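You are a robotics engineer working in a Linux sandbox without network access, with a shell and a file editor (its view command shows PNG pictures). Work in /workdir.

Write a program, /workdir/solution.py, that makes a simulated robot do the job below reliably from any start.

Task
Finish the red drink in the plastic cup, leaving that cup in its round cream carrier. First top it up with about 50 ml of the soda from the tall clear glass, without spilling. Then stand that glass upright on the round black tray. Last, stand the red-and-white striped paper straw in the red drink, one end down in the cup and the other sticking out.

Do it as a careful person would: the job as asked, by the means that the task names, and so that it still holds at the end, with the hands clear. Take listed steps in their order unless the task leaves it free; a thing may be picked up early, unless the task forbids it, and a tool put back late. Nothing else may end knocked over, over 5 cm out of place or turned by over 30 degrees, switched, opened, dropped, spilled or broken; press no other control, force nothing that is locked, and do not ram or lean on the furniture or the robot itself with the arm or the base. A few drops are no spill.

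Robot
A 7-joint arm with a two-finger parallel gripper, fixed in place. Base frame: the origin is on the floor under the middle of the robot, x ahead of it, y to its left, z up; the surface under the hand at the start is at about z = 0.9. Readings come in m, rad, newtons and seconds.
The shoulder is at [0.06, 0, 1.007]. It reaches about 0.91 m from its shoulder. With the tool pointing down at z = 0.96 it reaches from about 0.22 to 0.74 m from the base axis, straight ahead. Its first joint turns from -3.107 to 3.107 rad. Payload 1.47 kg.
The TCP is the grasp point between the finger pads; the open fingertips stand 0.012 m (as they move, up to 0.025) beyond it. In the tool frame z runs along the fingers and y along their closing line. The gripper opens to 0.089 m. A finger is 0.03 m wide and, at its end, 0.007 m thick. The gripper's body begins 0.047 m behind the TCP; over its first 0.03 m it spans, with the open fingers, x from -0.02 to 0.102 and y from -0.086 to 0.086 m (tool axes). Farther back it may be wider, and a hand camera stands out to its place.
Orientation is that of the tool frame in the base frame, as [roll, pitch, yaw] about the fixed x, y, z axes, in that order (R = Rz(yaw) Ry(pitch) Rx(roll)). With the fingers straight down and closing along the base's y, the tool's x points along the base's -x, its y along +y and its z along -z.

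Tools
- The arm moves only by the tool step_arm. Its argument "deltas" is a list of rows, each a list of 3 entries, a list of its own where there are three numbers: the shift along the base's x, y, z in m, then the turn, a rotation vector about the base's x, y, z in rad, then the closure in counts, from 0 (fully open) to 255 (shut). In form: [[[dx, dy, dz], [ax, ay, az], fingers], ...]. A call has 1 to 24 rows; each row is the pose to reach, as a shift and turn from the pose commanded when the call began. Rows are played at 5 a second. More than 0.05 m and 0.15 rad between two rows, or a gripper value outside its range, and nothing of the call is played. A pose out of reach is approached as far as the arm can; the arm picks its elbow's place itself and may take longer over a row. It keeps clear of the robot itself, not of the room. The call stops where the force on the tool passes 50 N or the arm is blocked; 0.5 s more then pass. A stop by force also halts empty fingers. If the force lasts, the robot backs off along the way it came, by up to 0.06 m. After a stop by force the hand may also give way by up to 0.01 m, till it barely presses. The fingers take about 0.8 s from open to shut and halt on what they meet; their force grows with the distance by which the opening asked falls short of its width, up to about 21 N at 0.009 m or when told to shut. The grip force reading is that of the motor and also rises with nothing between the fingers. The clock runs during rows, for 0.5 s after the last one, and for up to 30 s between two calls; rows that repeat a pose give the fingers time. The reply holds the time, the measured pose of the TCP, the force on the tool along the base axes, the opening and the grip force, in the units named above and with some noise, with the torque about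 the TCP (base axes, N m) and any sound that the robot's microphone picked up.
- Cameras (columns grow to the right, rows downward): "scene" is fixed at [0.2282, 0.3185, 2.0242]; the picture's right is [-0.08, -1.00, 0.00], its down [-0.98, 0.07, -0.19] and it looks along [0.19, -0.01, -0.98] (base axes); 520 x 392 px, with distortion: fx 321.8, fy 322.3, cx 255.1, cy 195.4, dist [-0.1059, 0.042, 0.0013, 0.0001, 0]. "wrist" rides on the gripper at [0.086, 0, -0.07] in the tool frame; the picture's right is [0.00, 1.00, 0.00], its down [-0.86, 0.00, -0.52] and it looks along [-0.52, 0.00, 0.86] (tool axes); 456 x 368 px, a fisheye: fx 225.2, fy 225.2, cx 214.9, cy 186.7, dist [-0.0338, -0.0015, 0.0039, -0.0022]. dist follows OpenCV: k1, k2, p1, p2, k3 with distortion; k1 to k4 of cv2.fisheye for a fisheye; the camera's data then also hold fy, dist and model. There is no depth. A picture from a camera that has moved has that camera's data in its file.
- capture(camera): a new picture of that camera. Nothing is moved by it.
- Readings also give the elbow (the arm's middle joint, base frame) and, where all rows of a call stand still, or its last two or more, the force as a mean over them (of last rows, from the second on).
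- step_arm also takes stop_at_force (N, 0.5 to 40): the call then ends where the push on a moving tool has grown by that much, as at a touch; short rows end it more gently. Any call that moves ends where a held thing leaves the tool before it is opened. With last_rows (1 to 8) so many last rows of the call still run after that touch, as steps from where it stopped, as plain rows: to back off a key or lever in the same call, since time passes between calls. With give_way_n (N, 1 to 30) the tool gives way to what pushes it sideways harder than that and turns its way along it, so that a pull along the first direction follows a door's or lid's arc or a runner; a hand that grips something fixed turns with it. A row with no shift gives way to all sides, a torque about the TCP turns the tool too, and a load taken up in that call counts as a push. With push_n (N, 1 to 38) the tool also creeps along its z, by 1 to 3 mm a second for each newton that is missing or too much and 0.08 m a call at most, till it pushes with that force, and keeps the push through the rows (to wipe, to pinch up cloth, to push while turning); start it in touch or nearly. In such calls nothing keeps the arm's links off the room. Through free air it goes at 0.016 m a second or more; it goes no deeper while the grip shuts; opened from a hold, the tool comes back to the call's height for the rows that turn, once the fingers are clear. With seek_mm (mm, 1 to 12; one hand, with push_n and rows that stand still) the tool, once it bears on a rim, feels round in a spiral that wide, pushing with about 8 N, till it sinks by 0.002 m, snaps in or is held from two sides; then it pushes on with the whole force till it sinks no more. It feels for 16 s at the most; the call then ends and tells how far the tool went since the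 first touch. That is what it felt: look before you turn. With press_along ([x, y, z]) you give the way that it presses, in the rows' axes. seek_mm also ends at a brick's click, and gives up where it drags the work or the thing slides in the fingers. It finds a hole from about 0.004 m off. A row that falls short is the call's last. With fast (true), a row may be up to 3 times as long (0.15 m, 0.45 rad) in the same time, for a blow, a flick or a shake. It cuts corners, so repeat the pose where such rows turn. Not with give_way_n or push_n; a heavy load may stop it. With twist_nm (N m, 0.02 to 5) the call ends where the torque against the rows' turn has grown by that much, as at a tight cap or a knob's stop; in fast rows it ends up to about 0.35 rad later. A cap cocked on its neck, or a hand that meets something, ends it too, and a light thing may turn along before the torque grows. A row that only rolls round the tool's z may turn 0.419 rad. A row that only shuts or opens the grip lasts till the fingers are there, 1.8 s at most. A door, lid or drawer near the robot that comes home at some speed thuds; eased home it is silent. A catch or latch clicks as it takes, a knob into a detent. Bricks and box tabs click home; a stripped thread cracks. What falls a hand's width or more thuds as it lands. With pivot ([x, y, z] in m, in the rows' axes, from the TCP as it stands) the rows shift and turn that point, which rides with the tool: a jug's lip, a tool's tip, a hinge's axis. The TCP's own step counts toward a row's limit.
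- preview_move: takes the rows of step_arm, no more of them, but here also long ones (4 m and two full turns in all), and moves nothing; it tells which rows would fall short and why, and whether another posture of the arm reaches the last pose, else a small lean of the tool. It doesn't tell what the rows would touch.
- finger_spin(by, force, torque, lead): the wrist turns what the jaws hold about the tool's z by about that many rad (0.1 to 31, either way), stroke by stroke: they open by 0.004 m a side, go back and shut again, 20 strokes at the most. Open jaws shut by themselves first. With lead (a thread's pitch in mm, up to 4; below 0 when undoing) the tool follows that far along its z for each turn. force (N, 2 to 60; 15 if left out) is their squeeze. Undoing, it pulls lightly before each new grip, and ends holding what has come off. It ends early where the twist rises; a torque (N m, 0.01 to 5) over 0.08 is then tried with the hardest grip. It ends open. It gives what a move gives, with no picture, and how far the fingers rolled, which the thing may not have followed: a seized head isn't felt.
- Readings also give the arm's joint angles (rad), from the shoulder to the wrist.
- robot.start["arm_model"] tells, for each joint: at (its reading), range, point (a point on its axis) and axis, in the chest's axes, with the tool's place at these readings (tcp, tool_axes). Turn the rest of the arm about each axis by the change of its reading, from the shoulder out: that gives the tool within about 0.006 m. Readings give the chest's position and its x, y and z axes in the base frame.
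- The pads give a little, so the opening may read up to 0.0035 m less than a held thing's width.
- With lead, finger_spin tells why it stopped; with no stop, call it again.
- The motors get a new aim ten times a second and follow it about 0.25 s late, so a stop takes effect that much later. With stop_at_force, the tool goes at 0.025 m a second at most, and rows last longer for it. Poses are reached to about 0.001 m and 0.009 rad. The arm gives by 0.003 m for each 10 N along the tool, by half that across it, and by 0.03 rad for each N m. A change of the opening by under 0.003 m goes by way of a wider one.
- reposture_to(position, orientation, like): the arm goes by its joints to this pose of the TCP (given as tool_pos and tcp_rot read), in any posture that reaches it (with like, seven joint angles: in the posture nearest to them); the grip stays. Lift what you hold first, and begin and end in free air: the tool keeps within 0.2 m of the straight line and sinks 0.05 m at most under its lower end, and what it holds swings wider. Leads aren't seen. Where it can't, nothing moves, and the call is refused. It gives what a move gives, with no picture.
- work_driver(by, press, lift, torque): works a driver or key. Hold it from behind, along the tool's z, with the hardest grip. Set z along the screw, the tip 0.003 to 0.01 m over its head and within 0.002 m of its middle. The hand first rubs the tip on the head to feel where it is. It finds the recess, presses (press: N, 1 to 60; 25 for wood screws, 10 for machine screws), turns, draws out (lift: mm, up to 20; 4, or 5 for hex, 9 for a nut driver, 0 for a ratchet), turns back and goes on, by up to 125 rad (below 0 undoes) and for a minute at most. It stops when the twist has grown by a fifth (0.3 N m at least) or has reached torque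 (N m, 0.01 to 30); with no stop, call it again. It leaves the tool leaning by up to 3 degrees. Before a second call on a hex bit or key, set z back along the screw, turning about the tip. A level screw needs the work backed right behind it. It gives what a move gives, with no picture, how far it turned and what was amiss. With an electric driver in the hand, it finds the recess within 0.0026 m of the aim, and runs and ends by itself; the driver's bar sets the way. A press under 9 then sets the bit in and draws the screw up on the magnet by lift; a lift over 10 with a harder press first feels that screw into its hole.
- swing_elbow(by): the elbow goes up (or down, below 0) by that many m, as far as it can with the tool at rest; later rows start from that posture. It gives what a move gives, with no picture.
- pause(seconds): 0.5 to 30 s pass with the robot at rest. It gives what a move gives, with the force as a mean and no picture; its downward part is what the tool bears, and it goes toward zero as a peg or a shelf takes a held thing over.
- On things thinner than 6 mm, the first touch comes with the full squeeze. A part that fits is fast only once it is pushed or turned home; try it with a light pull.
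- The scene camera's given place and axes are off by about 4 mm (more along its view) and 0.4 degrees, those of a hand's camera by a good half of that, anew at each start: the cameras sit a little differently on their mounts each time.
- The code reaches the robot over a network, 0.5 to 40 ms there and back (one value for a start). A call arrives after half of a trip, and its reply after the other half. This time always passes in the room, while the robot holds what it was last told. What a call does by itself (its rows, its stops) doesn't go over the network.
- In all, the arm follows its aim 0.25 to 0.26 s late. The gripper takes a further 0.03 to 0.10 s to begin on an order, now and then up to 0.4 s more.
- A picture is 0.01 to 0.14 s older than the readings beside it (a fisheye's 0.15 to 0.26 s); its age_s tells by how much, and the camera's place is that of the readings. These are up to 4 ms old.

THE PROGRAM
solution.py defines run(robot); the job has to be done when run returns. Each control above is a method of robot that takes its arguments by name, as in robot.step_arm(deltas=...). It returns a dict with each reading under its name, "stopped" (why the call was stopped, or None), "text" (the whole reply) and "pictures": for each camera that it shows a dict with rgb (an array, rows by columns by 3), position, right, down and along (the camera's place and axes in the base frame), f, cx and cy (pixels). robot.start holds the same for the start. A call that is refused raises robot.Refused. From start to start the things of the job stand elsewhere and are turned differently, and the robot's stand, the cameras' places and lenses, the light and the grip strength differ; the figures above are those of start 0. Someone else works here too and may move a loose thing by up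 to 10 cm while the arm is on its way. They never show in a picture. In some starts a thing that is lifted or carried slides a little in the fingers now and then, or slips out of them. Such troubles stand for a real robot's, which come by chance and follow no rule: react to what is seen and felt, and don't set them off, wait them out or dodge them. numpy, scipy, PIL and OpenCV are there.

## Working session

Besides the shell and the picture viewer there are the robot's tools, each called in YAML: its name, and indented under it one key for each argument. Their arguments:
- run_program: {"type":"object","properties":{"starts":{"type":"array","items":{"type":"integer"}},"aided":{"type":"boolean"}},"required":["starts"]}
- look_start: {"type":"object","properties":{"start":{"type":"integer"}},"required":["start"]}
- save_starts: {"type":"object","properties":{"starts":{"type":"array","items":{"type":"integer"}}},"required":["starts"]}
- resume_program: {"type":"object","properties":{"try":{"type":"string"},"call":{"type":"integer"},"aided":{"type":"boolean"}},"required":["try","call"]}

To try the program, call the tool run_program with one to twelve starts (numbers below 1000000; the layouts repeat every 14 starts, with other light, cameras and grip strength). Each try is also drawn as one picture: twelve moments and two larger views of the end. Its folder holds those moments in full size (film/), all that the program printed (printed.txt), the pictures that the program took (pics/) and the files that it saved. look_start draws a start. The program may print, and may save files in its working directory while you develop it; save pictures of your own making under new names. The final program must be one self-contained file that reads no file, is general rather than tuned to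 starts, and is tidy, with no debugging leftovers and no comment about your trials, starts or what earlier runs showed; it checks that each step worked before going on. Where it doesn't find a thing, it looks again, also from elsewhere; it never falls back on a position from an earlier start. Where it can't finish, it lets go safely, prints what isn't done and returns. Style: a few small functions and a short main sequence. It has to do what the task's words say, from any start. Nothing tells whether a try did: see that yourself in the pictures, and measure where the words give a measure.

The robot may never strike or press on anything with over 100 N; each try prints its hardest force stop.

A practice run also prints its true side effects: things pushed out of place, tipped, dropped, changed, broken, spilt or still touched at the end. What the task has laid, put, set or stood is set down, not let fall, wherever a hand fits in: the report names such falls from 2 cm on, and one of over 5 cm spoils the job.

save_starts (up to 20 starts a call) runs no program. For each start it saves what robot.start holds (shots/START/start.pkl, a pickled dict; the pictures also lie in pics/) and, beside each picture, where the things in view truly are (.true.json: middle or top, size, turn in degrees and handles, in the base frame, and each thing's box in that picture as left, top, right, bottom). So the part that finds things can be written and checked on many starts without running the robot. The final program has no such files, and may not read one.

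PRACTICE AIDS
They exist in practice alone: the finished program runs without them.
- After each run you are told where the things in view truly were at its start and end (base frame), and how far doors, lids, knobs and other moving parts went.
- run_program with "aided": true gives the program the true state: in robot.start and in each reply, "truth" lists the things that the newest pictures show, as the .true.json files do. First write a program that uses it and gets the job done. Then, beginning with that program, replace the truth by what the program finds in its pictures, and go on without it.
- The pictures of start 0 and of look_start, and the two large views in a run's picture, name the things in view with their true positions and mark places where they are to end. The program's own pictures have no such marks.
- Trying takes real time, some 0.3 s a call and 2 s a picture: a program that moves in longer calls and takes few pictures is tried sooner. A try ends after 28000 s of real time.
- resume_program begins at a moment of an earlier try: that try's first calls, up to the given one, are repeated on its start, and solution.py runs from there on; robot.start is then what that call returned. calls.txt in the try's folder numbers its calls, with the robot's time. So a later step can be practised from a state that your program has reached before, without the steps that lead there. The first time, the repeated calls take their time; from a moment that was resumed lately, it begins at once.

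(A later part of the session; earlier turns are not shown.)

run_program:
  starts: [2,7,8,9,10,11,12,13,0,1,3,4]
  aided: true

```text
start 2: the program ran to its end; ended at 210 s after 154 calls; force stops 0; side effects: none; picture: runs/014_start2/film.png
truly, at the start (base frame, m): tall glass middle [0.419, 0.393, 0.975], turned 8.0 degrees; red cup middle [0.674, 0.168, 0.911], turned -44.0 degrees; tray top [0.268, 0.659, 0.905], turned 32.0 degrees; paper straw middle [0.253, 0.344, 0.903], turned -46.0 degrees
truly, at the end (base frame, m): tall glass middle [0.419, 0.393, 0.975], turned 8.0 degrees; red cup middle [0.674, 0.168, 0.911], turned -44.0 degrees; tray top [0.268, 0.659, 0.905], turned 32.0 degrees; paper straw middle [0.253, 0.344, 0.903], turned -46.0 degrees; lane one cup carrier middle [0.672, 0.169, 0.836], slid to 0.587 (shut 0.0, open 0.587)
truly, parts that move: lane one cup carrier slides from 0 (shut) to 587 (open) mm: 587 at the start, 587 to 587 on the way, 587 at the end
top_up: the glass has been moved
top_up: the glass has been moved
top_up: the glass has been moved
top_up: the glass has been moved
top_up: the glass has been moved
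top_up: the glass has been moved
top_up: the glass has been moved
top_up: the glass has been moved
not done: top up the drink; stand the glass on the tray; stand the straw in the drink

start 7: the program ran to its end; ended at 1071 s after 358 calls; force stops 0; side effects: none; picture: runs/014_start7/film.png
truly, at the start (base frame, m): tall glass middle [0.595, 0.217, 0.975], turned 1.0 degrees; red cup middle [0.744, 0.098, 0.911], turned -44.0 degrees; tray top [0.295, 0.575, 0.905], turned 49.0 degrees; paper straw middle [0.41, 0.243, 0.903], turned -29.0 degrees
truly, at the end (base frame, m): tall glass middle [0.29, 0.568, 0.98], turned 41.0 degrees; red cup middle [0.744, 0.098, 0.911], turned -44.0 degrees; tray top [0.295, 0.575, 0.905], turned 49.0 degrees; paper straw middle [0.758, 0.12, 0.947], turned 59.0 degrees; lane one cup carrier middle [0.743, 0.099, 0.836], slid to 0.587 (shut 0.0, open 0.587)
truly, parts that move: lane one cup carrier slides from 0 (shut) to 587 (open) mm: 587 at the start, 587 to 587 on the way, 587 at the end
top_up: the glass has not come up with the hand
top_up: the glass has slid too far to pour from
about 55 ml of soda poured
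straw_to_cup: the straw has been moved
straw_to_cup: the arm stopped: stopped in row 2: the held thing left the tool; the commanded pose is now the measured one
straw_to_cup: the arm stopped: stopped in row 9: the held thing left the tool; the commanded pose is now the measured one
done

start 8: the program ran to its end; ended at 834 s after 177 calls; force stops 0; side effects: none; picture: runs/014_start8/film.png
truly, at the start (base frame, m): tall glass middle [0.484, 0.383, 0.975], turned 143.0 degrees; red cup middle [0.709, 0.133, 0.911], turned -44.0 degrees; tray top [0.21, 0.561, 0.905], turned -136.0 degrees; paper straw middle [0.358, 0.316, 0.903], turned 14.0 degrees
truly, at the end (base frame, m): tall glass middle [0.207, 0.554, 0.979], turned 177.0 degrees; red cup middle [0.709, 0.133, 0.911], turned -44.0 degrees; tray top [0.21, 0.561, 0.904], turned -136.0 degrees; paper straw middle [0.724, 0.156, 0.947], turned 61.0 degrees; lane one cup carrier middle [0.708, 0.134, 0.836], slid to 0.587 (shut 0.0, open 0.587)
truly, parts that move: lane one cup carrier slides from 0 (shut) to 587 (open) mm: 587 at the start, 587 to 587 on the way, 587 at the end
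about 45 ml of soda poured
done

start 9: the program ran to its end; ended at 903 s after 229 calls; force stops 0; side effects: none; picture: runs/014_start9/film.png
truly, at the start (base frame, m): tall glass middle [0.462, 0.392, 0.975], turned 141.0 degrees; red cup middle [0.709, 0.133, 0.911], turned -44.0 degrees; tray top [0.113, 0.47, 0.904], turned -135.0 degrees; paper straw middle [0.332, 0.262, 0.903], turned 67.0 degrees
truly, at the end (base frame, m): tall glass middle [0.113, 0.469, 0.979], turned -175.0 degrees; red cup middle [0.709, 0.133, 0.911], turned -44.0 degrees; tray top [0.113, 0.47, 0.904], turned -135.0 degrees; paper straw middle [0.722, 0.156, 0.947], turned -120.0 degrees; lane one cup carrier middle [0.708, 0.134, 0.836], slid to 0.587 (shut 0.0, open 0.587)
truly, parts that move: lane one cup carrier slides from 0 (shut) to 587 (open) mm: 587 at the start, 587 to 587 on the way, 587 at the end
about 44 ml of soda poured
straw_to_cup: the straw has been moved
straw_to_cup: the arm stopped: stopped in row 7: the held thing left the tool; the commanded pose is now the measured one
done

start 10: the program ran to its end; ended at 946 s after 227 calls; force stops 0; side effects: none; picture: runs/014_start10/film.png
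truly, at the start (base frame, m): tall glass middle [0.411, -0.268, 0.975], turned 163.0 degrees; red cup middle [0.545, -0.458, 0.911], turned -89.0 degrees; tray top [0.675, 0.162, 0.905], turned 160.0 degrees; paper straw middle [0.292, -0.11, 0.903], turned 59.0 degrees
truly, at the end (base frame, m): tall glass middle [0.674, 0.161, 0.98], turned -141.0 degrees; red cup middle [0.545, -0.458, 0.911], turned -89.0 degrees; tray top [0.675, 0.162, 0.905], turned 160.0 degrees; paper straw middle [0.572, -0.455, 0.948], turned 8.0 degrees; lane one cup carrier middle [0.545, -0.456, 0.836], slid to 0.587 (shut 0.0, open 0.587)
truly, parts that move: lane one cup carrier slides from 0 (shut) to 587 (open) mm: 587 at the start, 587 to 587 on the way, 587 at the end
top_up: the glass has not come up with the hand
about 52 ml of soda poured
done

start 11: the program ran to its end; ended at 852 s after 269 calls; force stops 0; side effects: none; picture: runs/014_start11/film.png
truly, at the start (base frame, m): tall glass middle [0.666, 0.385, 0.975], turned 16.0 degrees; red cup middle [0.708, 0.134, 0.911], turned 157.0 degrees; tray top [0.136, 0.447, 0.904], turned 130.0 degrees; paper straw middle [0.327, 0.198, 0.903], turned 95.0 degrees
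truly, at the end (base frame, m): tall glass middle [0.144, 0.455, 0.979], turned 78.0 degrees; red cup middle [0.708, 0.134, 0.911], turned 157.0 degrees; tray top [0.136, 0.447, 0.904], turned 130.0 degrees; paper straw middle [0.717, 0.159, 0.948], turned 62.0 degrees; lane one cup carrier middle [0.708, 0.134, 0.836], slid to 0.587 (shut 0.0, open 0.587)
truly, parts that move: lane one cup carrier slides from 0 (shut) to 587 (open) mm: 587 at the start, 587 to 587 on the way, 587 at the end
about 55 ml of soda poured
straw_to_cup: the arm stopped: stopped in row 7: the held thing left the tool; the commanded pose is now the measured one
straw_to_cup: the arm stopped: stopped in row 7: the held thing left the tool; the commanded pose is now the measured one
straw_to_cup: the straw is not in the fingers
done

start 12: the program ran to its end; ended at 791 s after 175 calls; force stops 0; side effects: none; picture: runs/014_start12/film.png
truly, at the start (base frame, m): tall glass middle [0.428, 0.255, 0.975], turned -88.0 degrees; red cup middle [0.709, 0.133, 0.911], turned -44.0 degrees; tray top [0.259, 0.687, 0.905], turned 51.0 degrees; paper straw middle [0.461, 0.177, 0.903], turned -132.0 degrees
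truly, at the end (base frame, m): tall glass middle [0.259, 0.693, 0.98], turned -49.0 degrees; red cup middle [0.709, 0.133, 0.911], turned -44.0 degrees; tray top [0.259, 0.687, 0.905], turned 51.0 degrees; paper straw middle [0.718, 0.158, 0.948], turned -119.0 degrees; lane one cup carrier middle [0.708, 0.134, 0.836], slid to 0.587 (shut 0.0, open 0.587)
truly, parts that move: lane one cup carrier slides from 0 (shut) to 587 (open) mm: 587 at the start, 587 to 587 on the way, 587 at the end
about 48 ml of soda poured
done

start 13: the program ran to its end; ended at 1057 s after 347 calls; force stops 0; side effects: none; picture: runs/014_start13/film.png
truly, at the start (base frame, m): tall glass middle [0.538, 0.387, 0.975], turned -94.0 degrees; red cup middle [0.709, 0.133, 0.911], turned -44.0 degrees; tray top [0.146, 0.465, 0.904], turned 36.0 degrees; paper straw middle [0.389, 0.255, 0.903], turned 56.0 degrees; round tray middle [0.146, 0.465, 0.912], turned 36.0 degrees
truly, at the end (base frame, m): tall glass middle [0.148, 0.464, 0.979], turned -52.0 degrees; red cup middle [0.709, 0.133, 0.911], turned -44.0 degrees; tray top [0.146, 0.465, 0.904], turned 36.0 degrees; paper straw middle [0.744, 0.218, 0.943], turned 54.0 degrees; lane one cup carrier middle [0.708, 0.134, 0.836], slid to 0.587 (shut 0.0, open 0.587)
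truly, parts that move: lane one cup carrier slides from 0 (shut) to 587 (open) mm: 587 at the start, 587 to 587 on the way, 587 at the end; lane one key slides from 0 (shut) to 4 (open) mm: -0 at the start, -0 to -0 on the way, -0 at the end
about 48 ml of soda poured
straw_to_cup: the straw does not stand in the cup
straw_to_cup: the straw has been moved
straw_to_cup: the straw has been moved
straw_to_cup: the straw has been moved
straw_to_cup: the straw has been moved
straw_to_cup: the straw has been moved
straw_to_cup: the straw has been moved
straw_to_cup: the straw has been moved
not done: stand the straw in the drink

start 0: the program ran to its end; ended at 687 s after 168 calls; force stops 0; side effects: none; picture: runs/014_start0/film.png
truly, at the start (base frame, m): tall glass middle [0.546, 0.437, 0.975], turned -32.0 degrees; red cup middle [0.709, 0.204, 0.911], turned -44.0 degrees; tray top [0.235, 0.618, 0.905], turned 147.0 degrees; paper straw middle [0.443, 0.25, 0.903], turned 166.0 degrees
truly, at the end (base frame, m): tall glass middle [0.23, 0.616, 0.98], turned -4.0 degrees; red cup middle [0.709, 0.204, 0.911], turned -44.0 degrees; tray top [0.234, 0.618, 0.905], turned 147.0 degrees; paper straw middle [0.722, 0.227, 0.948], turned -113.0 degrees; lane one cup carrier middle [0.708, 0.205, 0.836], slid to 0.587 (shut 0.0, open 0.587)
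truly, parts that move: lane one cup carrier slides from 0 (shut) to 587 (open) mm: 587 at the start, 587 to 587 on the way, 587 at the end
about 56 ml of soda poured
done

start 1: the program ran to its end; ended at 797 s after 171 calls; force stops 0; side effects: none; picture: runs/014_start1/film.png
truly, at the start (base frame, m): tall glass middle [0.585, 0.463, 0.975], turned -157.0 degrees; red cup middle [0.709, 0.204, 0.911], turned -44.0 degrees; tray top [0.355, 0.666, 0.904], turned -47.0 degrees; paper straw middle [0.241, 0.356, 0.903], turned -27.0 degrees
truly, at the end (base frame, m): tall glass middle [0.353, 0.667, 0.979], turned -140.0 degrees; red cup middle [0.709, 0.204, 0.911], turned -44.0 degrees; tray top [0.355, 0.666, 0.904], turned -47.0 degrees; paper straw middle [0.719, 0.228, 0.948], turned -113.0 degrees; lane one cup carrier middle [0.708, 0.205, 0.836], slid to 0.587 (shut 0.0, open 0.587)
truly, parts that move: lane one cup carrier slides from 0 (shut) to 587 (open) mm: 587 at the start, 587 to 587 on the way, 587 at the end
about 47 ml of soda poured
done

start 3: the program ran to its end; ended at 702 s after 168 calls; force stops 0; side effects: none; picture: runs/014_start3/film.png
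truly, at the start (base frame, m): tall glass middle [0.711, 0.459, 0.975], turned -79.0 degrees; red cup middle [0.709, 0.133, 0.911], turned -44.0 degrees; tray top [0.255, 0.582, 0.905], turned 37.0 degrees; paper straw middle [0.502, 0.248, 0.903], turned 128.0 degrees
truly, at the end (base frame, m): tall glass middle [0.252, 0.579, 0.98], turned -42.0 degrees; red cup middle [0.709, 0.133, 0.911], turned -44.0 degrees; tray top [0.255, 0.582, 0.905], turned 37.0 degrees; paper straw middle [0.721, 0.157, 0.948], turned -120.0 degrees; lane one cup carrier middle [0.708, 0.134, 0.836], slid to 0.587 (shut 0.0, open 0.587)
truly, parts that move: lane one cup carrier slides from 0 (shut) to 587 (open) mm: 587 at the start, 587 to 587 on the way, 587 at the end
about 49 ml of soda poured
done

start 4: the program ran to its end; ended at 697 s after 167 calls; force stops 0; side effects: none; picture: runs/014_start4/film.png
truly, at the start (base frame, m): tall glass middle [0.45, -0.096, 0.975], turned 94.0 degrees; red cup middle [0.545, -0.408, 0.911], turned -89.0 degrees; tray top [0.502, 0.219, 0.904], turned -83.0 degrees; paper straw middle [0.325, -0.093, 0.903], turned -128.0 degrees; round tray middle [0.502, 0.219, 0.912], turned -83.0 degrees
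truly, at the end (base frame, m): tall glass middle [0.505, 0.233, 0.979], turned 136.0 degrees; red cup middle [0.545, -0.408, 0.911], turned -89.0 degrees; tray top [0.502, 0.219, 0.904], turned -83.0 degrees; paper straw middle [0.571, -0.4, 0.948], turned -170.0 degrees; lane one cup carrier middle [0.545, -0.406, 0.836], slid to 0.587 (shut 0.0, open 0.587)
truly, parts that move: lane one cup carrier slides from 0 (shut) to 587 (open) mm: 587 at the start, 587 to 587 on the way, 587 at the end; lane one key slides from 0 (shut) to 4 (open) mm: -0 at the start, -0 to -0 on the way, -0 at the end
about 53 ml of soda poured
done
```

```bash
cd /workdir && cut -c1-220 runs/014_start2/log.txt | head -60; ls runs/014_start2/pics | head -40
```

```text
 look#2 1.1 attempt/survey scene p[0.368, -0.0353, 1.2395] q[-1.7 -0.8  0.7  1.6  0.6  2.2  2.3] w0.0885 glass[0.419, 0.393, 0.975]t0 straw[0.253, 0.344, 0.903]t0
    find_cup -> [0.684 0.16  0.   ] 
    find_tray -> [0.272 0.662 0.   ] 
    find_glass -> [0.423 0.391 0.   ] 
    find_straw -> [0.256 0.343 2.331] 
 repost 13.4 [-0.054  0.26   0.065  1.307  0.545  1.319 -1.187] like [-0.005  0.259  0.     1.306  0.563  1.327 -1.198] None
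 look#6 15.2 top_up/look_closely wrist p[0.6626, 0.1149, 1.1699] q[-0.1  0.3  0.1  1.3  0.5  1.3 -1.2] w0.0885 glass[0.419, 0.393, 0.975]t0 straw[0.253, 0.344, 0.903]t0
    find_cup -> [0.675 0.17  0.   ] 
 look#10 23.3 take_glass/look_closely wrist p[0.4296, 0.3409, 1.169] q[ 0.2 -0.1  0.3  1.8  0.6  1.3 -1.3] w0.0885 glass[0.419, 0.393, 0.975]t0 straw[0.253, 0.344, 0.903]t0
    find_glass -> [0.42  0.394 0.   ] 
 repost 26.1 [ 0.056 -0.197 -0.047  2.136  1.306  1.597 -1.958] like [ 0.001 -0.196  0.     2.135  1.312  1.608 -1.959] None
 look#15 30.2 take_glass/glass_stands wrist p[0.4406, 0.2415, 1.0425] q[ 0.1 -0.  -0.   2.3  1.3  1.5 -2.3] w0.0885 glass[0.419, 0.393, 0.975]t0 straw[0.253, 0.344, 0.903]t0
    rim 0.00
 look#18 33.1 take_glass/glass_stands wrist p[0.4406, 0.2427, 1.1315] q[ 0.1 -0.2 -0.   2.2  1.3  1.6 -2. ] w0.0885 glass[0.419, 0.393, 0.975]t0 straw[0.253, 0.344, 0.903]t0
    rim 0.27
top_up: the glass has been moved
 repost 38.1 [ 0.059  0.239 -0.061  1.333  0.586  1.332 -1.215] like [ 0.011  0.235  0.     1.338  0.565  1.322 -1.204] None
 look#25 39.9 top_up/look_closely wrist p[0.6547, 0.1243, 1.1706] q[ 0.1  0.2 -0.1  1.3  0.6  1.3 -1.2] w0.0885 glass[0.419, 0.393, 0.975]t0 straw[0.253, 0.344, 0.903]t0
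    find_cup -> [0.676 0.17  0.   ] 
 look#29 47.8 take_glass/look_closely wrist p[0.427, 0.3454, 1.1709] q[ 0.3 -0.1  0.2  1.8  0.6  1.3 -1.3] w0.0885 glass[0.419, 0.393, 0.975]t0 straw[0.253, 0.344, 0.903]t0
    find_glass -> [0.42  0.394 0.   ] 
 repost 50.4 [ 0.066 -0.195 -0.058  2.136  1.307  1.597 -1.957] like [ 0.001 -0.196  0.     2.135  1.312  1.608 -1.959] None
 look#34 54.5 take_glass/glass_stands wrist p[0.4398, 0.2409, 1.041] q[ 0.1 -0.  -0.1  2.3  1.3  1.5 -2.3] w0.0885 glass[0.419, 0.393, 0.975]t0 straw[0.253, 0.344, 0.903]t0
    rim 0.00
 look#37 57.4 take_glass/glass_stands wrist p[0.4406, 0.2414, 1.131] q[ 0.1 -0.2 -0.1  2.2  1.3  1.6 -2. ] w0.0885 glass[0.419, 0.393, 0.975]t0 straw[0.253, 0.344, 0.903]t0
    rim 0.28
top_up: the glass has been moved
 repost 62.5 [ 0.066  0.237 -0.072  1.335  0.586  1.332 -1.213] like [ 0.01   0.236  0.     1.337  0.565  1.322 -1.204] None
 look#44 64.3 top_up/look_closely wrist p[0.6549, 0.1244, 1.1701] q[ 0.1  0.2 -0.1  1.3  0.6  1.3 -1.2] w0.0885 glass[0.419, 0.393, 0.975]t0 straw[0.253, 0.344, 0.903]t0
    find_cup -> [0.676 0.17  0.   ] 
 look#48 72.3 take_glass/look_closely wrist p[0.4281, 0.3453, 1.1694] q[ 0.3 -0.1  0.2  1.8  0.6  1.3 -1.3] w0.0885 glass[0.419, 0.393, 0.975]t0 straw[0.253, 0.344, 0.903]t0
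    find_glass -> [0.42  0.394 0.   ] 
 repost 74.7 [ 0.035 -0.195 -0.03   2.136  1.309  1.602 -1.96 ] like [ 0.001 -0.196  0.     2.135  1.312  1.608 -1.959] None
 look#53 78.8 take_glass/glass_stands wrist p[0.4405, 0.2423, 1.0422] q[ 0.  -0.  -0.   2.3  1.3  1.5 -2.3] w0.0885 glass[0.419, 0.393, 0.975]t0 straw[0.253, 0.344, 0.903]t0
    rim -0.00
 look#56 81.8 take_glass/glass_stands wrist p[0.4415, 0.2412, 1.1311] q[ 0.  -0.2 -0.   2.2  1.3  1.6 -2.1] w0.0885 glass[0.419, 0.393, 0.975]t0 straw[0.253, 0.344, 0.903]t0
    rim 0.27
top_up: the glass has been moved
 repost 86.9 [ 0.049  0.236 -0.045  1.337  0.574  1.325 -1.21 ] like [ 0.01   0.236  0.     1.336  0.565  1.323 -1.204] None
 look#63 88.6 top_up/look_closely wrist p[0.6555, 0.1249, 1.1704] q[ 0.   0.2 -0.   1.3  0.6  1.3 -1.2] w0.0885 glass[0.419, 0.393, 0.975]t0 straw[0.253, 0.344, 0.903]t0
    find_cup -> [0.676 0.17  0.   ] 
 look#67 96.6 take_glass/look_closely wrist p[0.4277, 0.3446, 1.1698] q[ 0.3 -0.1  0.2  1.8  0.6  1.3 -1.3] w0.0885 glass[0.419, 0.393, 0.975]t0 straw[0.253, 0.344, 0.903]t0
    find_glass -> [0.42  0.394 0.   ] 
 repost 99.3 [ 0.01  -0.194 -0.007  2.133  1.309  1.607 -1.958] like [ 0.001 -0.196  0.     2.135  1.312  1.608 -1.959] None
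 look#72 103.4 take_glass/glass_stands wrist p[0.4396, 0.2425, 1.0419] q[ 0.  -0.   0.   2.3  1.3  1.5 -2.3] w0.0885 glass[0.419, 0.393, 0.975]t0 straw[0.253, 0.344, 0.903]t0
    rim 0.03
 look#75 106.3 take_glass/glass_stands wrist p[0.4405, 0.2424, 1.1324] q[ 0.  -0.2 -0.   2.2  1.3  1.6 -2. ] w0.0885 glass[0.419, 0.393, 0.975]t0 straw[0.253, 0.344, 0.903]t0
    rim 0.28
top_up: the glass has been moved
 repost 111.4 [ 0.026  0.244 -0.019  1.326  0.571  1.335 -1.208] like [ 0.011  0.236  0.     1.336  0.565  1.323 -1.204] None
 look#82 113.2 top_up/look_closely wrist p[0.6554, 0.1251, 1.1711] q[ 0.   0.2 -0.   1.3  0.6  1.3 -1.2] w0.0885 glass[0.419, 0.393, 0.975]t0 straw[0.253, 0.344, 0.903]t0
    find_cup -> [0.676 0.17  0.   ] 
 look#86 121.2 take_glass/look_closely wrist p[0.4262, 0.3452, 1.1714] q[ 0.3 -0.1  0.2  1.8  0.6  1.3 -1.3] w0.0885 glass[0.419, 0.393, 0.975]t0 straw[0.253, 0.344, 0.903]t0
    find_glass -> [0.419 0.395 0.   ] 
 repost 124.3 [-0.003 -0.192  0.009  2.128  1.307  1.613 -1.958] like [ 0.004 -0.196  0.     2.135  1.312  1.608 -1.959] None
 look#91 128.4 take_glass/glass_stands wrist p[0.4404, 0.2428, 1.0424] q[ 0.  -0.   0.   2.3  1.3  1.5 -2.3] w0.0885 glass[0.419, 0.393, 0.975]t0 straw[0.253, 0.344, 0.903]t0
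    rim 0.01
 look#94 131.4 take_glass/glass_stands wrist p[0.4412, 0.2429, 1.1325] q[ 0.  -0.2  0.   2.2  1.3  1.6 -2.1] w0.0885 glass[0.419, 0.393, 0.975]t0 straw[0.253, 0.344, 0.903]t0
    rim 0.27
top_up: the glass has been moved
000_scene.json
000_scene.png
000_wrist.json
000_wrist.png
002_scene.json
002_scene.png
007_wrist.json
007_wrist.png
012_wrist.json
012_wrist.png
018_wrist.json
018_wrist.png
022_wrist.json
022_wrist.png
030_wrist.json
030_wrist.png
035_wrist.json
035_wrist.png
041_wrist.json
041_wrist.png
045_wrist.json
045_wrist.png
053_wrist.json
053_wrist.png
058_wrist.json
058_wrist.png
064_wrist.json
064_wrist.png
068_wrist.json
068_wrist.png
076_wrist.json
076_wrist.png
081_wrist.json
081_wrist.png
087_wrist.json
087_wrist.png
091_wrist.json
091_wrist.png
099_wrist.json
099_wrist.png
```

```bash
cd /workdir && grep -n "straw\|stripes\|play\|plan_pinch" runs/014_start13/log.txt | cut -c1-260 | tail -120 | head -90
```

```text
81: look#120 706.0 carry_glass/update wrist p[0.1511, 0.4595, 1.0406] q[ 0.4 -0.2  0.4  2.5  1.6  1.3 -2.2] w0.0608 glass[0.147, 0.464, 1.034]t1 straw[0.389, 0.255, 0.903]t0
83: !play 713.7 set_glass_down/touch_down stopped in row 18: the force on the tool changed by as much as was asked; the commanded pose now lies on the row's line, as far along as the tool got F [ 0.2  0.4 -2.5] p [0.1513, 0.4591, 0.9865] w 0.0608
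84: look#126 719.4 set_glass_down/glass_stands wrist p[0.2027, 0.3963, 1.0194] q[ 0.3 -0.2  0.3  2.5  1.4  1.5 -2.3] w0.0883 glass[0.148, 0.464, 0.979]t0 straw[0.389, 0.255, 0.903]t0
87: look#131 727.5 straw_to_cup/look_closely wrist p[0.684, 0.0871, 1.1698] q[-0.   0.3 -0.1  1.2  0.6  1.4 -1.2] w0.0883 glass[0.148, 0.464, 0.979]t0 straw[0.389, 0.255, 0.903]t0
90: look#135 731.5 take_straw/look_closely wrist p[0.3889, 0.201, 1.17] q[ 0.2 -0.5 -0.   2.1  0.6  1.4 -1.4] w0.0883 glass[0.148, 0.464, 0.979]t0 straw[0.389, 0.255, 0.903]t0
91:    find_straw -> [0.387 0.252 0.979] 
92:    plan_pinch -> (np.float64(0.97943674210236), np.float64(0.0)) 
94: look#141 741.0 straw_to_cup/take_straw wrist p[0.4184, 0.3004, 0.9649] q[ 0.6  0.   0.1  2.  -0.   1.1 -0.3] w0.0297 glass[0.148, 0.464, 0.979]t0 straw[0.389, 0.255, 0.903]t0
95:    stripes -> (np.int64(1011), np.float64(0.11679809381319632), np.float64(0.04100000000000012)) 
96:    fit_straw -> (np.float64(-0.0009999999999999905), np.float64(0.0), np.float64(0.04100000000000012)) 
97: !play 751.7 take_straw/touch_down stopped in row 19: the force on the tool changed by as much as was asked; the commanded pose now lies on the row's line, as far along as the tool got F [-0.1 -0.5  0.9] p [0.418, 0.301, 0.9249] w 0.0297
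98: look#149 756.7 take_straw/check_pinch wrist p[0.4182, 0.3015, 0.9655] q[ 0.6  0.   0.1  2.  -0.   1.1 -0.3] w0.0055 glass[0.148, 0.464, 0.979]t0 straw[0.387, 0.256, 0.943]t21
99:    stripes -> (np.int64(1011), np.float64(0.11222477455151304), np.float64(0.04050000000000012)) 
100:    fit_straw -> (np.float64(-0.0009999999999999905), np.float64(0.0), np.float64(0.04050000000000012)) 
101: look#154 764.2 straw_to_cup/check_pinch wrist p[0.5571, 0.1462, 1.0189] q[ 0.4  0.1 -0.1  1.7  0.   1.3 -0.8] w0.0055 glass[0.148, 0.464, 0.979]t0 straw[0.531, 0.098, 0.995]t21
102:    stripes -> (np.int64(1011), np.float64(0.11099642914847407), np.float64(0.04050000000000012)) 
103:    fit_straw -> (np.float64(-0.0009999999999999905), np.float64(0.0), np.float64(0.04050000000000012)) 
104: look#157 770.2 straw_to_cup/check_pinch wrist p[0.7497, 0.2115, 1.1389] q[ 0.1  0.4  0.   1.4  1.2  0.9 -1.5] w0.0055 glass[0.148, 0.464, 0.979]t0 straw[0.748, 0.208, 1.079]t66
105:    stripes -> (np.int64(1011), np.float64(0.09467534190397646), np.float64(0.04000000000000012)) 
106:    fit_straw -> (np.float64(-0.0009999999999999905), np.float64(0.0), np.float64(0.04000000000000012)) 
107: look#160 772.8 straw_to_cup/check_pinch wrist p[0.747, 0.2068, 1.1261] q[ 0.1  0.4  0.1  1.4  1.2  0.9 -1.6] w0.0055 glass[0.148, 0.464, 0.979]t0 straw[0.746, 0.204, 1.067]t66
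108:    stripes -> (np.int64(1012), np.float64(0.09244678873946377), np.float64(0.04050000000000012)) 
109:    fit_straw -> (np.float64(1.0408340855860843e-17), np.float64(0.0), np.float64(0.04050000000000012)) 
110: look#164 780.2 straw_to_cup/check_pinch wrist p[0.7226, 0.1599, 1.0172] q[-0.   0.4  0.   1.7  1.4  0.9 -1.9] w0.0055 glass[0.148, 0.464, 0.979]t0 straw[0.721, 0.157, 0.958]t66
111:    stripes -> (np.int64(1011), np.float64(0.08768889754543437), np.float64(0.04050000000000012)) 
112:    fit_straw -> (np.float64(-0.0009999999999999905), np.float64(0.0), np.float64(0.04050000000000012)) 
113: look#172 792.4 straw_to_cup/straw_stands wrist p[0.6776, 0.0789, 1.0896] q[-0.1  0.2 -0.   1.8  1.2  1.1 -1.8] w0.0887 glass[0.148, 0.464, 0.979]t0 straw[0.744, 0.218, 0.943]t28
114:    stripes -> (np.int64(732), np.float64(0.028261358293446222), np.float64(0.011)) 
115:straw_to_cup: the straw does not stand in the cup
116: look#178 799.1 straw_to_cup/look_closely wrist p[0.6823, 0.088, 1.17] q[ 0.   0.3 -0.1  1.2  0.6  1.3 -1.2] w0.0887 glass[0.148, 0.464, 0.979]t0 straw[0.744, 0.218, 0.943]t28
118: look#182 804.2 straw_to_cup/straw_stands wrist p[0.6788, 0.0764, 1.0896] q[-0.1  0.2 -0.   1.7  1.2  1.1 -1.8] w0.0887 glass[0.148, 0.464, 0.979]t0 straw[0.744, 0.218, 0.943]t28
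119:    stripes -> (np.int64(1221), np.float64(0.0404642017021423), np.float64(0.017)) 
120: look#186 809.2 take_straw/look_closely wrist p[0.6823, 0.0869, 1.1701] q[-0.   0.3 -0.1  1.2  0.6  1.3 -1.2] w0.0887 glass[0.148, 0.464, 0.979]t0 straw[0.744, 0.218, 0.943]t28
121:    find_straw -> [0.729 0.202 0.953] 
122: look#189 813.5 take_straw/look_closely wrist p[0.7092, 0.1565, 1.171] q[ 0.1  0.5 -0.   0.9  0.6  1.4 -1.1] w0.0887 glass[0.148, 0.464, 0.979]t0 straw[0.744, 0.218, 0.943]t28
123:    find_straw -> [0.76  0.242 0.949] 
124: look#192 817.5 take_straw/look_closely wrist p[0.7315, 0.2012, 1.1704] q[ 0.2  0.5 -0.   0.9  0.5  1.3 -0.9] w0.0887 glass[0.148, 0.464, 0.979]t0 straw[0.744, 0.218, 0.943]t28
125:    find_straw -> [0.759 0.24  0.935] 
126:    plan_pinch -> (np.float64(0.9352623500843162), np.float64(-0.5235987755982988)) 
127: look#197 826.6 straw_to_cup/take_straw wrist p[0.7871, 0.2783, 0.962] q[ 0.3  0.9 -0.1  1.   0.5  0.9 -0.8] w0.0302 glass[0.148, 0.464, 0.979]t0 straw[0.744, 0.218, 0.943]t28
128:    stripes -> (np.int64(137), np.float64(0.09163892138654132), np.float64(0.0035000000000000864)) 
129:    fit_straw -> (np.float64(1.0408340855860843e-17), np.float64(-0.9162978572970231), np.float64(0.0035000000000000864)) 
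130:straw_to_cup: the straw has been moved
132: look#203 835.6 straw_to_cup/look_closely wrist p[0.6844, 0.0866, 1.1701] q[-0.   0.3 -0.   1.2  0.6  1.3 -1.2] w0.0887 glass[0.148, 0.464, 0.979]t0 straw[0.744, 0.218, 0.943]t28
134: look#207 840.7 straw_to_cup/straw_stands wrist p[0.6795, 0.0769, 1.0909] q[-0.2  0.2  0.   1.7  1.2  1.1 -1.7] w0.0887 glass[0.148, 0.464, 0.979]t0 straw[0.744, 0.218, 0.943]t28
135:    stripes -> (np.int64(741), np.float64(0.038203870544100835), np.float64(0.016)) 
137: look#212 847.9 take_straw/look_closely wrist p[0.7306, 0.1992, 1.1697] q[ 0.2  0.5 -0.   1.   0.4  1.2 -0.9] w0.0887 glass[0.148, 0.464, 0.979]t0 straw[0.744, 0.218, 0.943]t28
138:    find_straw -> [0.759 0.241 0.937] 
139:    plan_pinch -> (np.float64(0.9372019534168478), np.float64(-0.5235987755982988)) 
140: look#217 857.2 straw_to_cup/take_straw wrist p[0.7869, 0.2798, 0.9619] q[ 0.3  0.9  0.   0.9  0.4  0.9 -0.8] w0.0295 glass[0.148, 0.464, 0.979]t0 straw[0.744, 0.218, 0.943]t28
141:    stripes -> (np.int64(162), np.float64(0.0912804482259788), np.float64(0.0025000000000000855)) 
142:    fit_straw -> (np.float64(1.0408340855860843e-17), np.float64(-0.8901179185171081), np.float64(0.0025000000000000855)) 
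143:straw_to_cup: the straw has been moved
145: look#223 866.3 straw_to_cup/look_closely wrist p[0.6826, 0.0859, 1.1696] q[-0.1  0.3  0.   1.2  0.6  1.3 -1.2] w0.0885 glass[0.148, 0.464, 0.979]t0 straw[0.744, 0.218, 0.943]t28
147: look#227 871.1 straw_to_cup/straw_stands wrist p[0.6793, 0.0776, 1.0896] q[-0.2  0.2  0.1  1.7  1.1  1.1 -1.8] w0.0885 glass[0.148, 0.464, 0.979]t0 straw[0.744, 0.218, 0.943]t28
148:    stripes -> (np.int64(4097), np.float64(0.02636135970104248), np.float64(0.018000000000000002)) 
150: look#232 876.8 take_straw/look_closely wrist p[0.7295, 0.2005, 1.17] q[ 0.2  0.5  0.   1.   0.4  1.2 -0.9] w0.0885 glass[0.148, 0.464, 0.979]t0 straw[0.744, 0.218, 0.943]t28
151:    find_straw -> [0.761 0.243 0.935] 
152:    plan_pinch -> (np.float64(0.9347740502590026), np.float64(-0.5235987755982988)) 
153: look#237 885.8 straw_to_cup/take_straw wrist p[0.7887, 0.2812, 0.9623] q[ 0.3  0.9  0.   0.9  0.3  0.9 -0.8] w0.0305 glass[0.148, 0.464, 0.979]t0 straw[0.744, 0.218, 0.943]t28
154:    stripes -> (np.int64(238), np.float64(0.0881482921496829), np.float64(-0.004499999999999921)) 
155:    fit_straw -> (np.float64(0.0010000000000000113), np.float64(-0.8115781021773633), np.float64(-0.004499999999999921)) 
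156:straw_to_cup: the straw has been moved
157: look#242 896.4 straw_to_cup/look_closely wrist p[0.6822, 0.0859, 1.1699] q[-0.1  0.3  0.1  1.2  0.5  1.3 -1.2] w0.0884 glass[0.148, 0.464, 0.979]t0 straw[0.744, 0.218, 0.943]t28
159: look#246 901.4 straw_to_cup/straw_stands wrist p[0.6775, 0.0776, 1.0903] q[-0.2  0.2  0.1  1.8  1.2  1.1 -1.8] w0.0884 glass[0.148, 0.464, 0.979]t0 straw[0.744, 0.218, 0.943]t28
160:    stripes -> (np.int64(1233), np.float64(0.030569411947723845), np.float64(0.021)) 
162: look#251 907.0 take_straw/look_closely wrist p[0.7329, 0.2023, 1.1694] q[ 0.2  0.5 -0.   0.9  0.5  1.3 -0.9] w0.0884 glass[0.148, 0.464, 0.979]t0 straw[0.744, 0.218, 0.943]t28
163:    find_straw -> [0.759 0.24  0.932] 
164:    plan_pinch -> (np.float64(0.9322906241216213), np.float64(-0.5235987755982988)) 
165: look#256 915.9 straw_to_cup/take_straw wrist p[0.7868, 0.2778, 0.9615] q[ 0.3  0.9  0.   1.   0.4  0.9 -0.8] w0.0299 glass[0.148, 0.464, 0.979]t0 straw[0.744, 0.218, 0.943]t28
166:    stripes -> (np.int64(138), np.float64(0.09131972798480609), np.float64(0.0035000000000000864)) 
167:    fit_straw -> (np.float64(0.0010000000000000113), np.float64(-0.9162978572970231), np.float64(0.0035000000000000864)) 
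168:straw_to_cup: the straw has been moved
170: look#262 924.9 straw_to_cup/look_closely wrist p[0.6839, 0.0862, 1.1694] q[-0.1  0.3  0.1  1.2  0.5  1.3 -1.2] w0.0889 glass[0.148, 0.464, 0.979]t0 straw[0.744, 0.218, 0.943]t28
172: look#266 929.9 straw_to_cup/straw_stands wrist p[0.6789, 0.0776, 1.0892] q[-0.2  0.2  0.1  1.7  1.1  1.1 -1.8] w0.0889 glass[0.148, 0.464, 0.979]t0 straw[0.744, 0.218, 0.943]t28
173:    stripes -> (np.int64(275), np.float64(0.03690200121623524), np.float64(0.017)) 
175: look#271 935.7 take_straw/look_closely wrist p[0.7296, 0.1992, 1.1701] q[ 0.2  0.5 -0.   1.   0.5  1.2 -0.9] w0.0889 glass[0.148, 0.464, 0.979]t0 straw[0.744, 0.218, 0.943]t28
176:    find_straw -> None 
178: look#275 940.4 look_closely/search scene p[0.4323, -0.2541, 1.2486] q[-0.6 -0.2 -0.   1.6  0.1  1.5 -0.4] w0.0889 glass[0.148, 0.464, 0.979]t0 straw[0.744, 0.218, 0.943]t28
179:    find_straw -> [0.771 0.236 1.16 ] 
181: look#279 948.1 take_straw/look_closely wrist p[0.742, 0.1945, 1.1704] q[ 0.1  0.6  0.   0.9  0.4  1.3 -0.8] w0.0889 glass[0.148, 0.464, 0.979]t0 straw[0.744, 0.218, 0.943]t28
182:    find_straw -> [0.757 0.24  0.916] 
183:    plan_pinch -> (np.float64(0.9160806134067889), np.float64(-0.5235987755982988)) 
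184: look#284 957.4 straw_to_cup/take_straw wrist p[0.7867, 0.2769, 0.9628] q[ 0.3  0.8  0.   1.   0.3  0.9 -0.8] w0.03 glass[0.148, 0.464, 0.979]t0 straw[0.744, 0.218, 0.943]t28
185:    stripes -> (np.int64(138), np.float64(0.09175821738031602), np.float64(0.004500000000000087)) 
186:    fit_straw -> (np.float64(0.0010000000000000113), np.float64(-0.9162978572970231), np.float64(0.004500000000000087)) 
187:straw_to_cup: the straw has been moved
189: look#290 966.3 straw_to_cup/look_closely wrist p[0.6838, 0.0869, 1.1697] q[-0.1  0.3  0.   1.2  0.6  1.3 -1.2] w0.0887 glass[0.148, 0.464, 0.979]t0 straw[0.744, 0.218, 0.943]t28
191: look#294 971.3 straw_to_cup/straw_stands wrist p[0.6791, 0.0775, 1.0893] q[-0.2  0.2  0.1  1.7  1.2  1.1 -1.8] w0.0887 glass[0.148, 0.464, 0.979]t0 straw[0.744, 0.218, 0.943]t28
192:    stripes -> (np.int64(275), np.float64(0.034836547485000036), np.float64(0.017)) 
```

```bash
cd /workdir && ls runs/014_start13/ runs/014_start13/film; ls runs/014_start13/pics | grep wrist.png | tr '\n' ' '; sed -n 150,180p runs/014_start13/calls.txt | cut -c1-250
```

```text
runs/014_start13/:
calls.txt
film
film.png
log.txt
pics
printed.txt
solution.py

runs/014_start13/film:
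00_0s.png
01_26s.png
02_51s.png
03_176s.png
04_228s.png
05_294s.png
06_382s.png
07_516s.png
08_657s.png
09_780s.png
10_940s.png
11_1057s.png
000_wrist.png 007_wrist.png 011_wrist.png 017_wrist.png 020_wrist.png 024_wrist.png 027_wrist.png 030_wrist.png 035_wrist.png 039_wrist.png 044_wrist.png 055_wrist.png 058_wrist.png 062_wrist.png 067_wrist.png 072_wrist.png 077_wrist.png 082_wrist.png 086_wrist.png 091_wrist.png 096_wrist.png 100_wrist.png 113_wrist.png 123_wrist.png 135_wrist.png 145_wrist.png 150_wrist.png 156_wrist.png 161_wrist.png 165_wrist.png 172_wrist.png 180_wrist.png 185_wrist.png 188_wrist.png 191_wrist.png 196_wrist.png 204_wrist.png 210_wrist.png 214_wrist.png 218_wrist.png 221_wrist.png 224_wrist.png 230_wrist.png 236_wrist.png 240_wrist.png 245_wrist.png 250_wrist.png 257_wrist.png 261_wrist.png 266_wrist.png 271_wrist.png 276_wrist.png 280_wrist.png 285_wrist.png 291_wrist.png 297_wrist.png 301_wrist.png 306_wrist.png 314_wrist.png 319_wrist.png 325_wrist.png 329_wrist.png 334_wrist.png 342_wrist.png 348_wrist.png 352_wrist.png 355_wrist.png 360_wrist.png 366_wrist.png 370_wrist.png 375_wrist.png 381_wrist.png 150 758.5 s step_arm
151 760.8 s step_arm
152 763.1 s step_arm
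153 764.2 s pause
154 764.2 s capture
155 769.1 s step_arm
156 770.2 s pause
157 770.2 s capture
158 771.7 s step_arm
159 772.8 s pause
160 772.8 s capture
161 778.5 s step_arm
162 779.2 s step_arm
163 780.2 s pause
164 780.2 s capture
165 781.9 s step_arm
166 784.4 s step_arm
167 785.9 s step_arm
168 788.3 s step_arm
169 789.6 s step_arm
170 791.4 s step_arm
171 792.4 s pause
172 792.4 s capture
173 794.1 s step_arm
174 795.2 s step_arm
175 796.1 s step_arm
176 798.1 s step_arm
177 799.1 s pause
178 799.2 s capture
179 801.5 s step_arm
180 803.2 s step_arm
```

View /workdir/runs/014_start13/film.png

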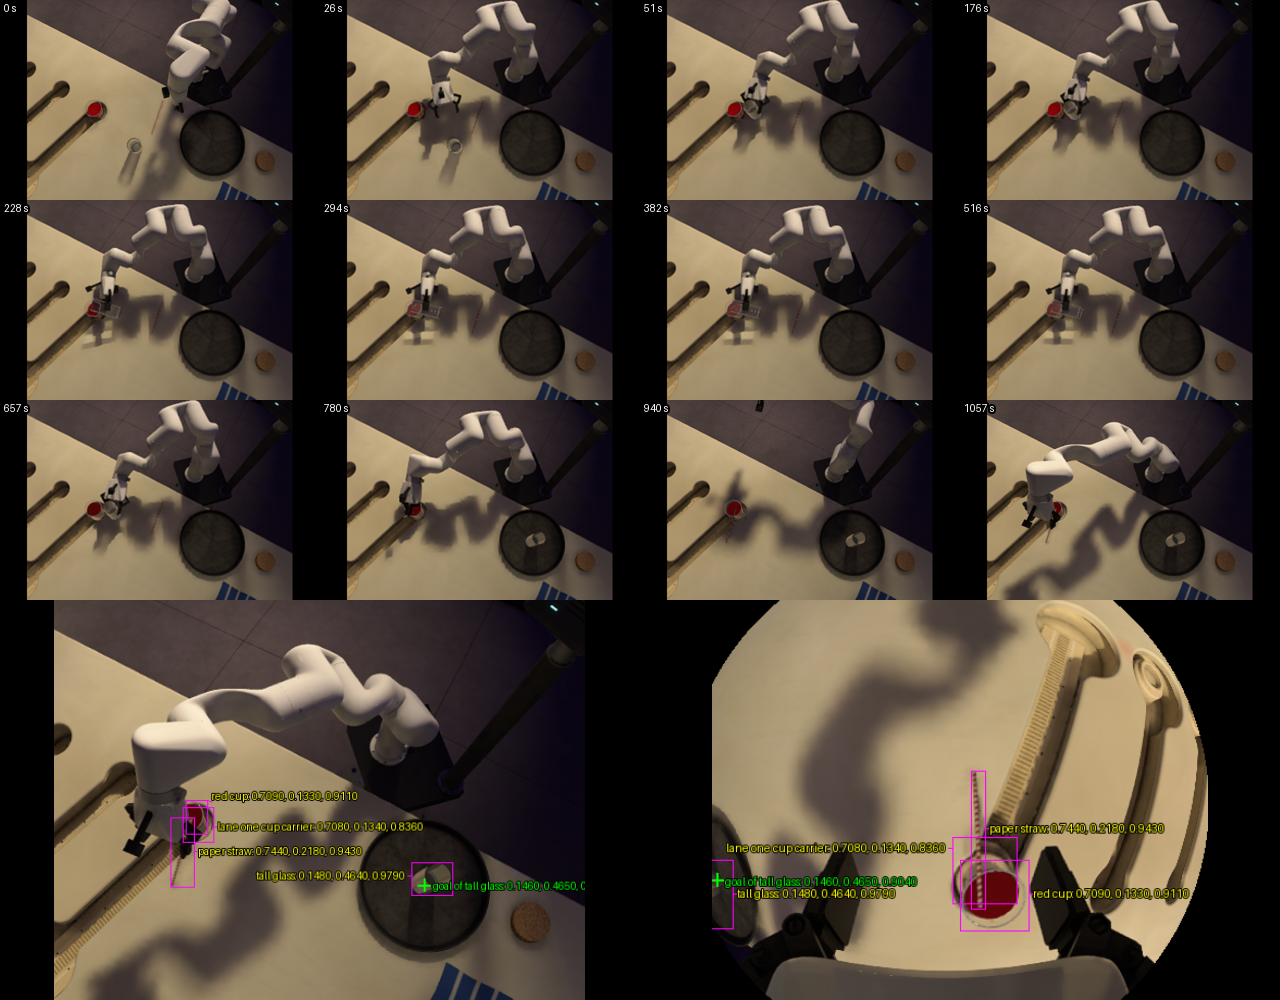

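```bash
cd /workdir; cat exp2.py; for s in 11; do echo == $s; grep -n "straw_to_cup\|take_straw\|fit_straw\|play\|plan_pinch\|find_straw" runs/014_start$s/log.txt | cut -c1-300 | sed 's/np.float64//g; s/q\[[^]]*\]//; s/glass\[[^]]*\]t[0-9]*//; s/the commanded pose.*F/F/' | tail -50; done
```

```text
np.set_printoptions(precision=4,suppress=True)
class A2(Arm):
    def __init__(s,robot):
        s.robot,s.state=robot,robot.start; s.aim,s.closure=s.pose(),252
def run(robot):
    arm=A2(robot); p0,R0=arm.aim; h=bearing(R0[:,2],np.zeros(3)); cup=np.array([0.709,0.133,0]); rng=np.random.default_rng(SEED)
    def straw():
        c=robot.capture(camera='wrist'); t=[x for x in c.get('truth',[]) if 'straw' in x['name']][0]
        f=t['foot_top_z']; lean=np.arccos(min(1,(f[1]-f[0]-0.0027)/0.197))
        return np.array(t['centre']),lean,f
    for i in range(N):
        d=rng.uniform(-1,1,3)*[0.004,0.004,0.003]
        arm.move(p0+turn(h*UP)@d,R0)
        c0,l0,f0=straw()
        arm.grip(0.03)
        c,l,f=straw()
        print(i,'d',(d*1000).round(0),'before',(turn(-h*UP)@(c0-cup)),round(np.degrees(l0)),f0[0],'after',turn(-h*UP)@(c-cup),round(np.degrees(l)),f[0])
        if c[2]>0.955 or apart(c,cup)>0.04: break
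        R=tool_axes(h,l); arm.move(c+R@[0.0585,0,-0.021],R); arm.grip(0.001)
SEED,N=1,24
== 11
99: !play 663.7 straw_to_cup/take_straw stopped in row 7: the held thing left the tool; F [ 0.4  0.4 -1. ] p [0.3179, 0.2535, 0.9648] w 0.0
100:straw_to_cup: the arm stopped: stopped in row 7: the held thing left the tool; the commanded pose is now the measured one
102: look#154 673.9 straw_to_cup/look_closely wrist p[0.6804, 0.0899, 1.1696]  w0.0887  straw[0.322, 0.197, 0.903]t23
104: look#158 678.9 straw_to_cup/straw_stands wrist p[0.6762, 0.0802, 1.0908]  w0.0887  straw[0.322, 0.197, 0.903]t23
107: look#163 685.0 take_straw/look_closely wrist p[0.3224, 0.2036, 1.1698]  w0.0887  straw[0.322, 0.197, 0.903]t23
108:    find_straw -> [0.318 0.195 1.657] 
109: look#166 689.0 take_straw/look_closely wrist p[0.3142, 0.1437, 1.1698]  w0.0887  straw[0.322, 0.197, 0.903]t23
110:    find_straw -> [0.317 0.196 1.66 ] 
111:    plan_pinch -> ((1.6596646900796959), (0.0)) 
113: look#172 698.8 straw_to_cup/take_straw wrist p[0.3127, 0.2544, 0.9659]  w0.0303  straw[0.322, 0.197, 0.903]t23
115:    fit_straw -> ((1.0408340855860843e-17), (0.0), (0.03800000000000012)) 
116: !play 708.5 take_straw/touch_down stopped in row 18: the force on the tool changed by as much as was asked; F [ 0.2 -0.2  0. ] p [0.3121, 0.2536, 0.925] w 0.0303
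117: !play 712.7 straw_to_cup/take_straw stopped in row 7: the held thing left the tool; F [ 0.   0.4 -0.2] p [0.312, 0.2549, 0.9653] w 0.0
118:straw_to_cup: the arm stopped: stopped in row 7: the held thing left the tool; the commanded pose is now the measured one
120: look#183 721.5 straw_to_cup/look_closely wrist p[0.6791, 0.091, 1.1697]  w0.0888  straw[0.319, 0.198, 0.903]t23
122: look#187 726.3 straw_to_cup/straw_stands wrist p[0.6736, 0.0818, 1.0897]  w0.0888  straw[0.319, 0.198, 0.903]t23
125: look#192 732.6 take_straw/look_closely wrist p[0.3172, 0.205, 1.1695]  w0.0888  straw[0.319, 0.198, 0.903]t23
126:    find_straw -> [0.314 0.194 1.655] 
127: look#195 736.5 take_straw/look_closely wrist p[0.3117, 0.1441, 1.1693]  w0.0888  straw[0.319, 0.198, 0.903]t23
128:    find_straw -> [0.314 0.197 1.657] 
129:    plan_pinch -> ((1.6567618451823614), (0.0)) 
131: look#201 745.5 straw_to_cup/take_straw wrist p[0.3081, 0.2547, 0.9652]  w0.03  straw[0.319, 0.198, 0.903]t23
133:    fit_straw -> ((1.0408340855860843e-17), (0.0), (0.037000000000000116)) 
134: !play 755.5 take_straw/touch_down stopped in row 19: the force on the tool changed by as much as was asked; F [-0.4 -0.6  0.8] p [0.3093, 0.2542, 0.925] w 0.03
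135: look#208 760.5 take_straw/check_pinch wrist p[0.3093, 0.2554, 0.9664]  w0.0  straw[0.313, 0.203, 0.903]t23
137:    fit_straw -> ((-0.003999999999999993), (0.20943951023931956), (-0.1)) 
138:straw_to_cup: the straw is not in the fingers
139: !play 761.5 let_go/rise stopped in row 1: the held thing left the tool; F [-0.8 -0.9  0.7] p [0.3093, 0.2554, 0.9666] w 0.0
141: look#214 768.5 straw_to_cup/look_closely wrist p[0.6792, 0.091, 1.1703]  w0.0  straw[0.313, 0.203, 0.903]t23
143: look#218 773.3 straw_to_cup/straw_stands wrist p[0.6756, 0.082, 1.0889]  w0.0  straw[0.313, 0.203, 0.903]t23
146: look#223 778.8 take_straw/look_closely wrist p[0.3137, 0.2046, 1.1707]  w0.0  straw[0.313, 0.203, 0.903]t23
147:    find_straw -> None 
150:    find_straw -> [0.316 0.201 1.651] 
152: look#231 788.7 take_straw/look_closely wrist p[0.3148, 0.1508, 1.1707]  w0.0  straw[0.313, 0.203, 0.903]t23
153:    find_straw -> [0.307 0.215 1.63 ] 
154:    plan_pinch -> ((1.630149700247853), (0.0)) 
156: look#237 797.4 straw_to_cup/take_straw wrist p[0.3034, 0.2724, 0.9651]  w0.0301  straw[0.313, 0.203, 0.903]t23
158:    fit_straw -> ((0.0010000000000000113), (0.026179938779914945), (0.025000000000000105)) 
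159: !play 808.0 take_straw/touch_down stopped in row 19: the force on the tool changed by as much as was asked; F [-0.2  0.   0.8] p [0.3044, 0.2729, 0.925] w 0.0301
160: look#245 813.0 take_straw/check_pinch wrist p[0.3041, 0.2729, 0.9652]  w0.0055  straw[0.308, 0.202, 0.941]t23
162:    fit_straw -> ((-0.004999999999999994), (0.026179938779914945), (0.024500000000000105)) 
163: look#250 822.2 straw_to_cup/check_pinch wrist p[0.563, 0.1643, 1.0195]  w0.0055  straw[0.53, 0.101, 0.997]t23
165:    fit_straw -> ((-0.0029999999999999923), (0.026179938779914945), (0.024500000000000105)) 
166: look#253 828.0 straw_to_cup/check_pinch wrist p[0.7507, 0.2231, 1.1527]  w0.0055  straw[0.745, 0.213, 1.079]t65
168:    fit_straw -> ((-0.0029999999999999923), (0.026179938779914945), (0.024500000000000105)) 
169: look#256 830.5 straw_to_cup/check_pinch wrist p[0.7475, 0.2176, 1.1391]  w0.0055  straw[0.742, 0.208, 1.065]t65
171:    fit_straw -> ((-0.0029999999999999923), (0.026179938779914945), (0.023500000000000104)) 
172: look#260 838.0 straw_to_cup/check_pinch wrist p[0.7235, 0.1712, 1.0323]  w0.0055  straw[0.718, 0.161, 0.958]t65
174:    fit_straw -> ((-0.003999999999999993), (0.0), (0.023000000000000104)) 
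175: look#268 850.0 straw_to_cup/straw_stands wrist p[0.6763, 0.0833, 1.0908]  w0.0888  straw[0.717, 0.159, 0.948]t62
```

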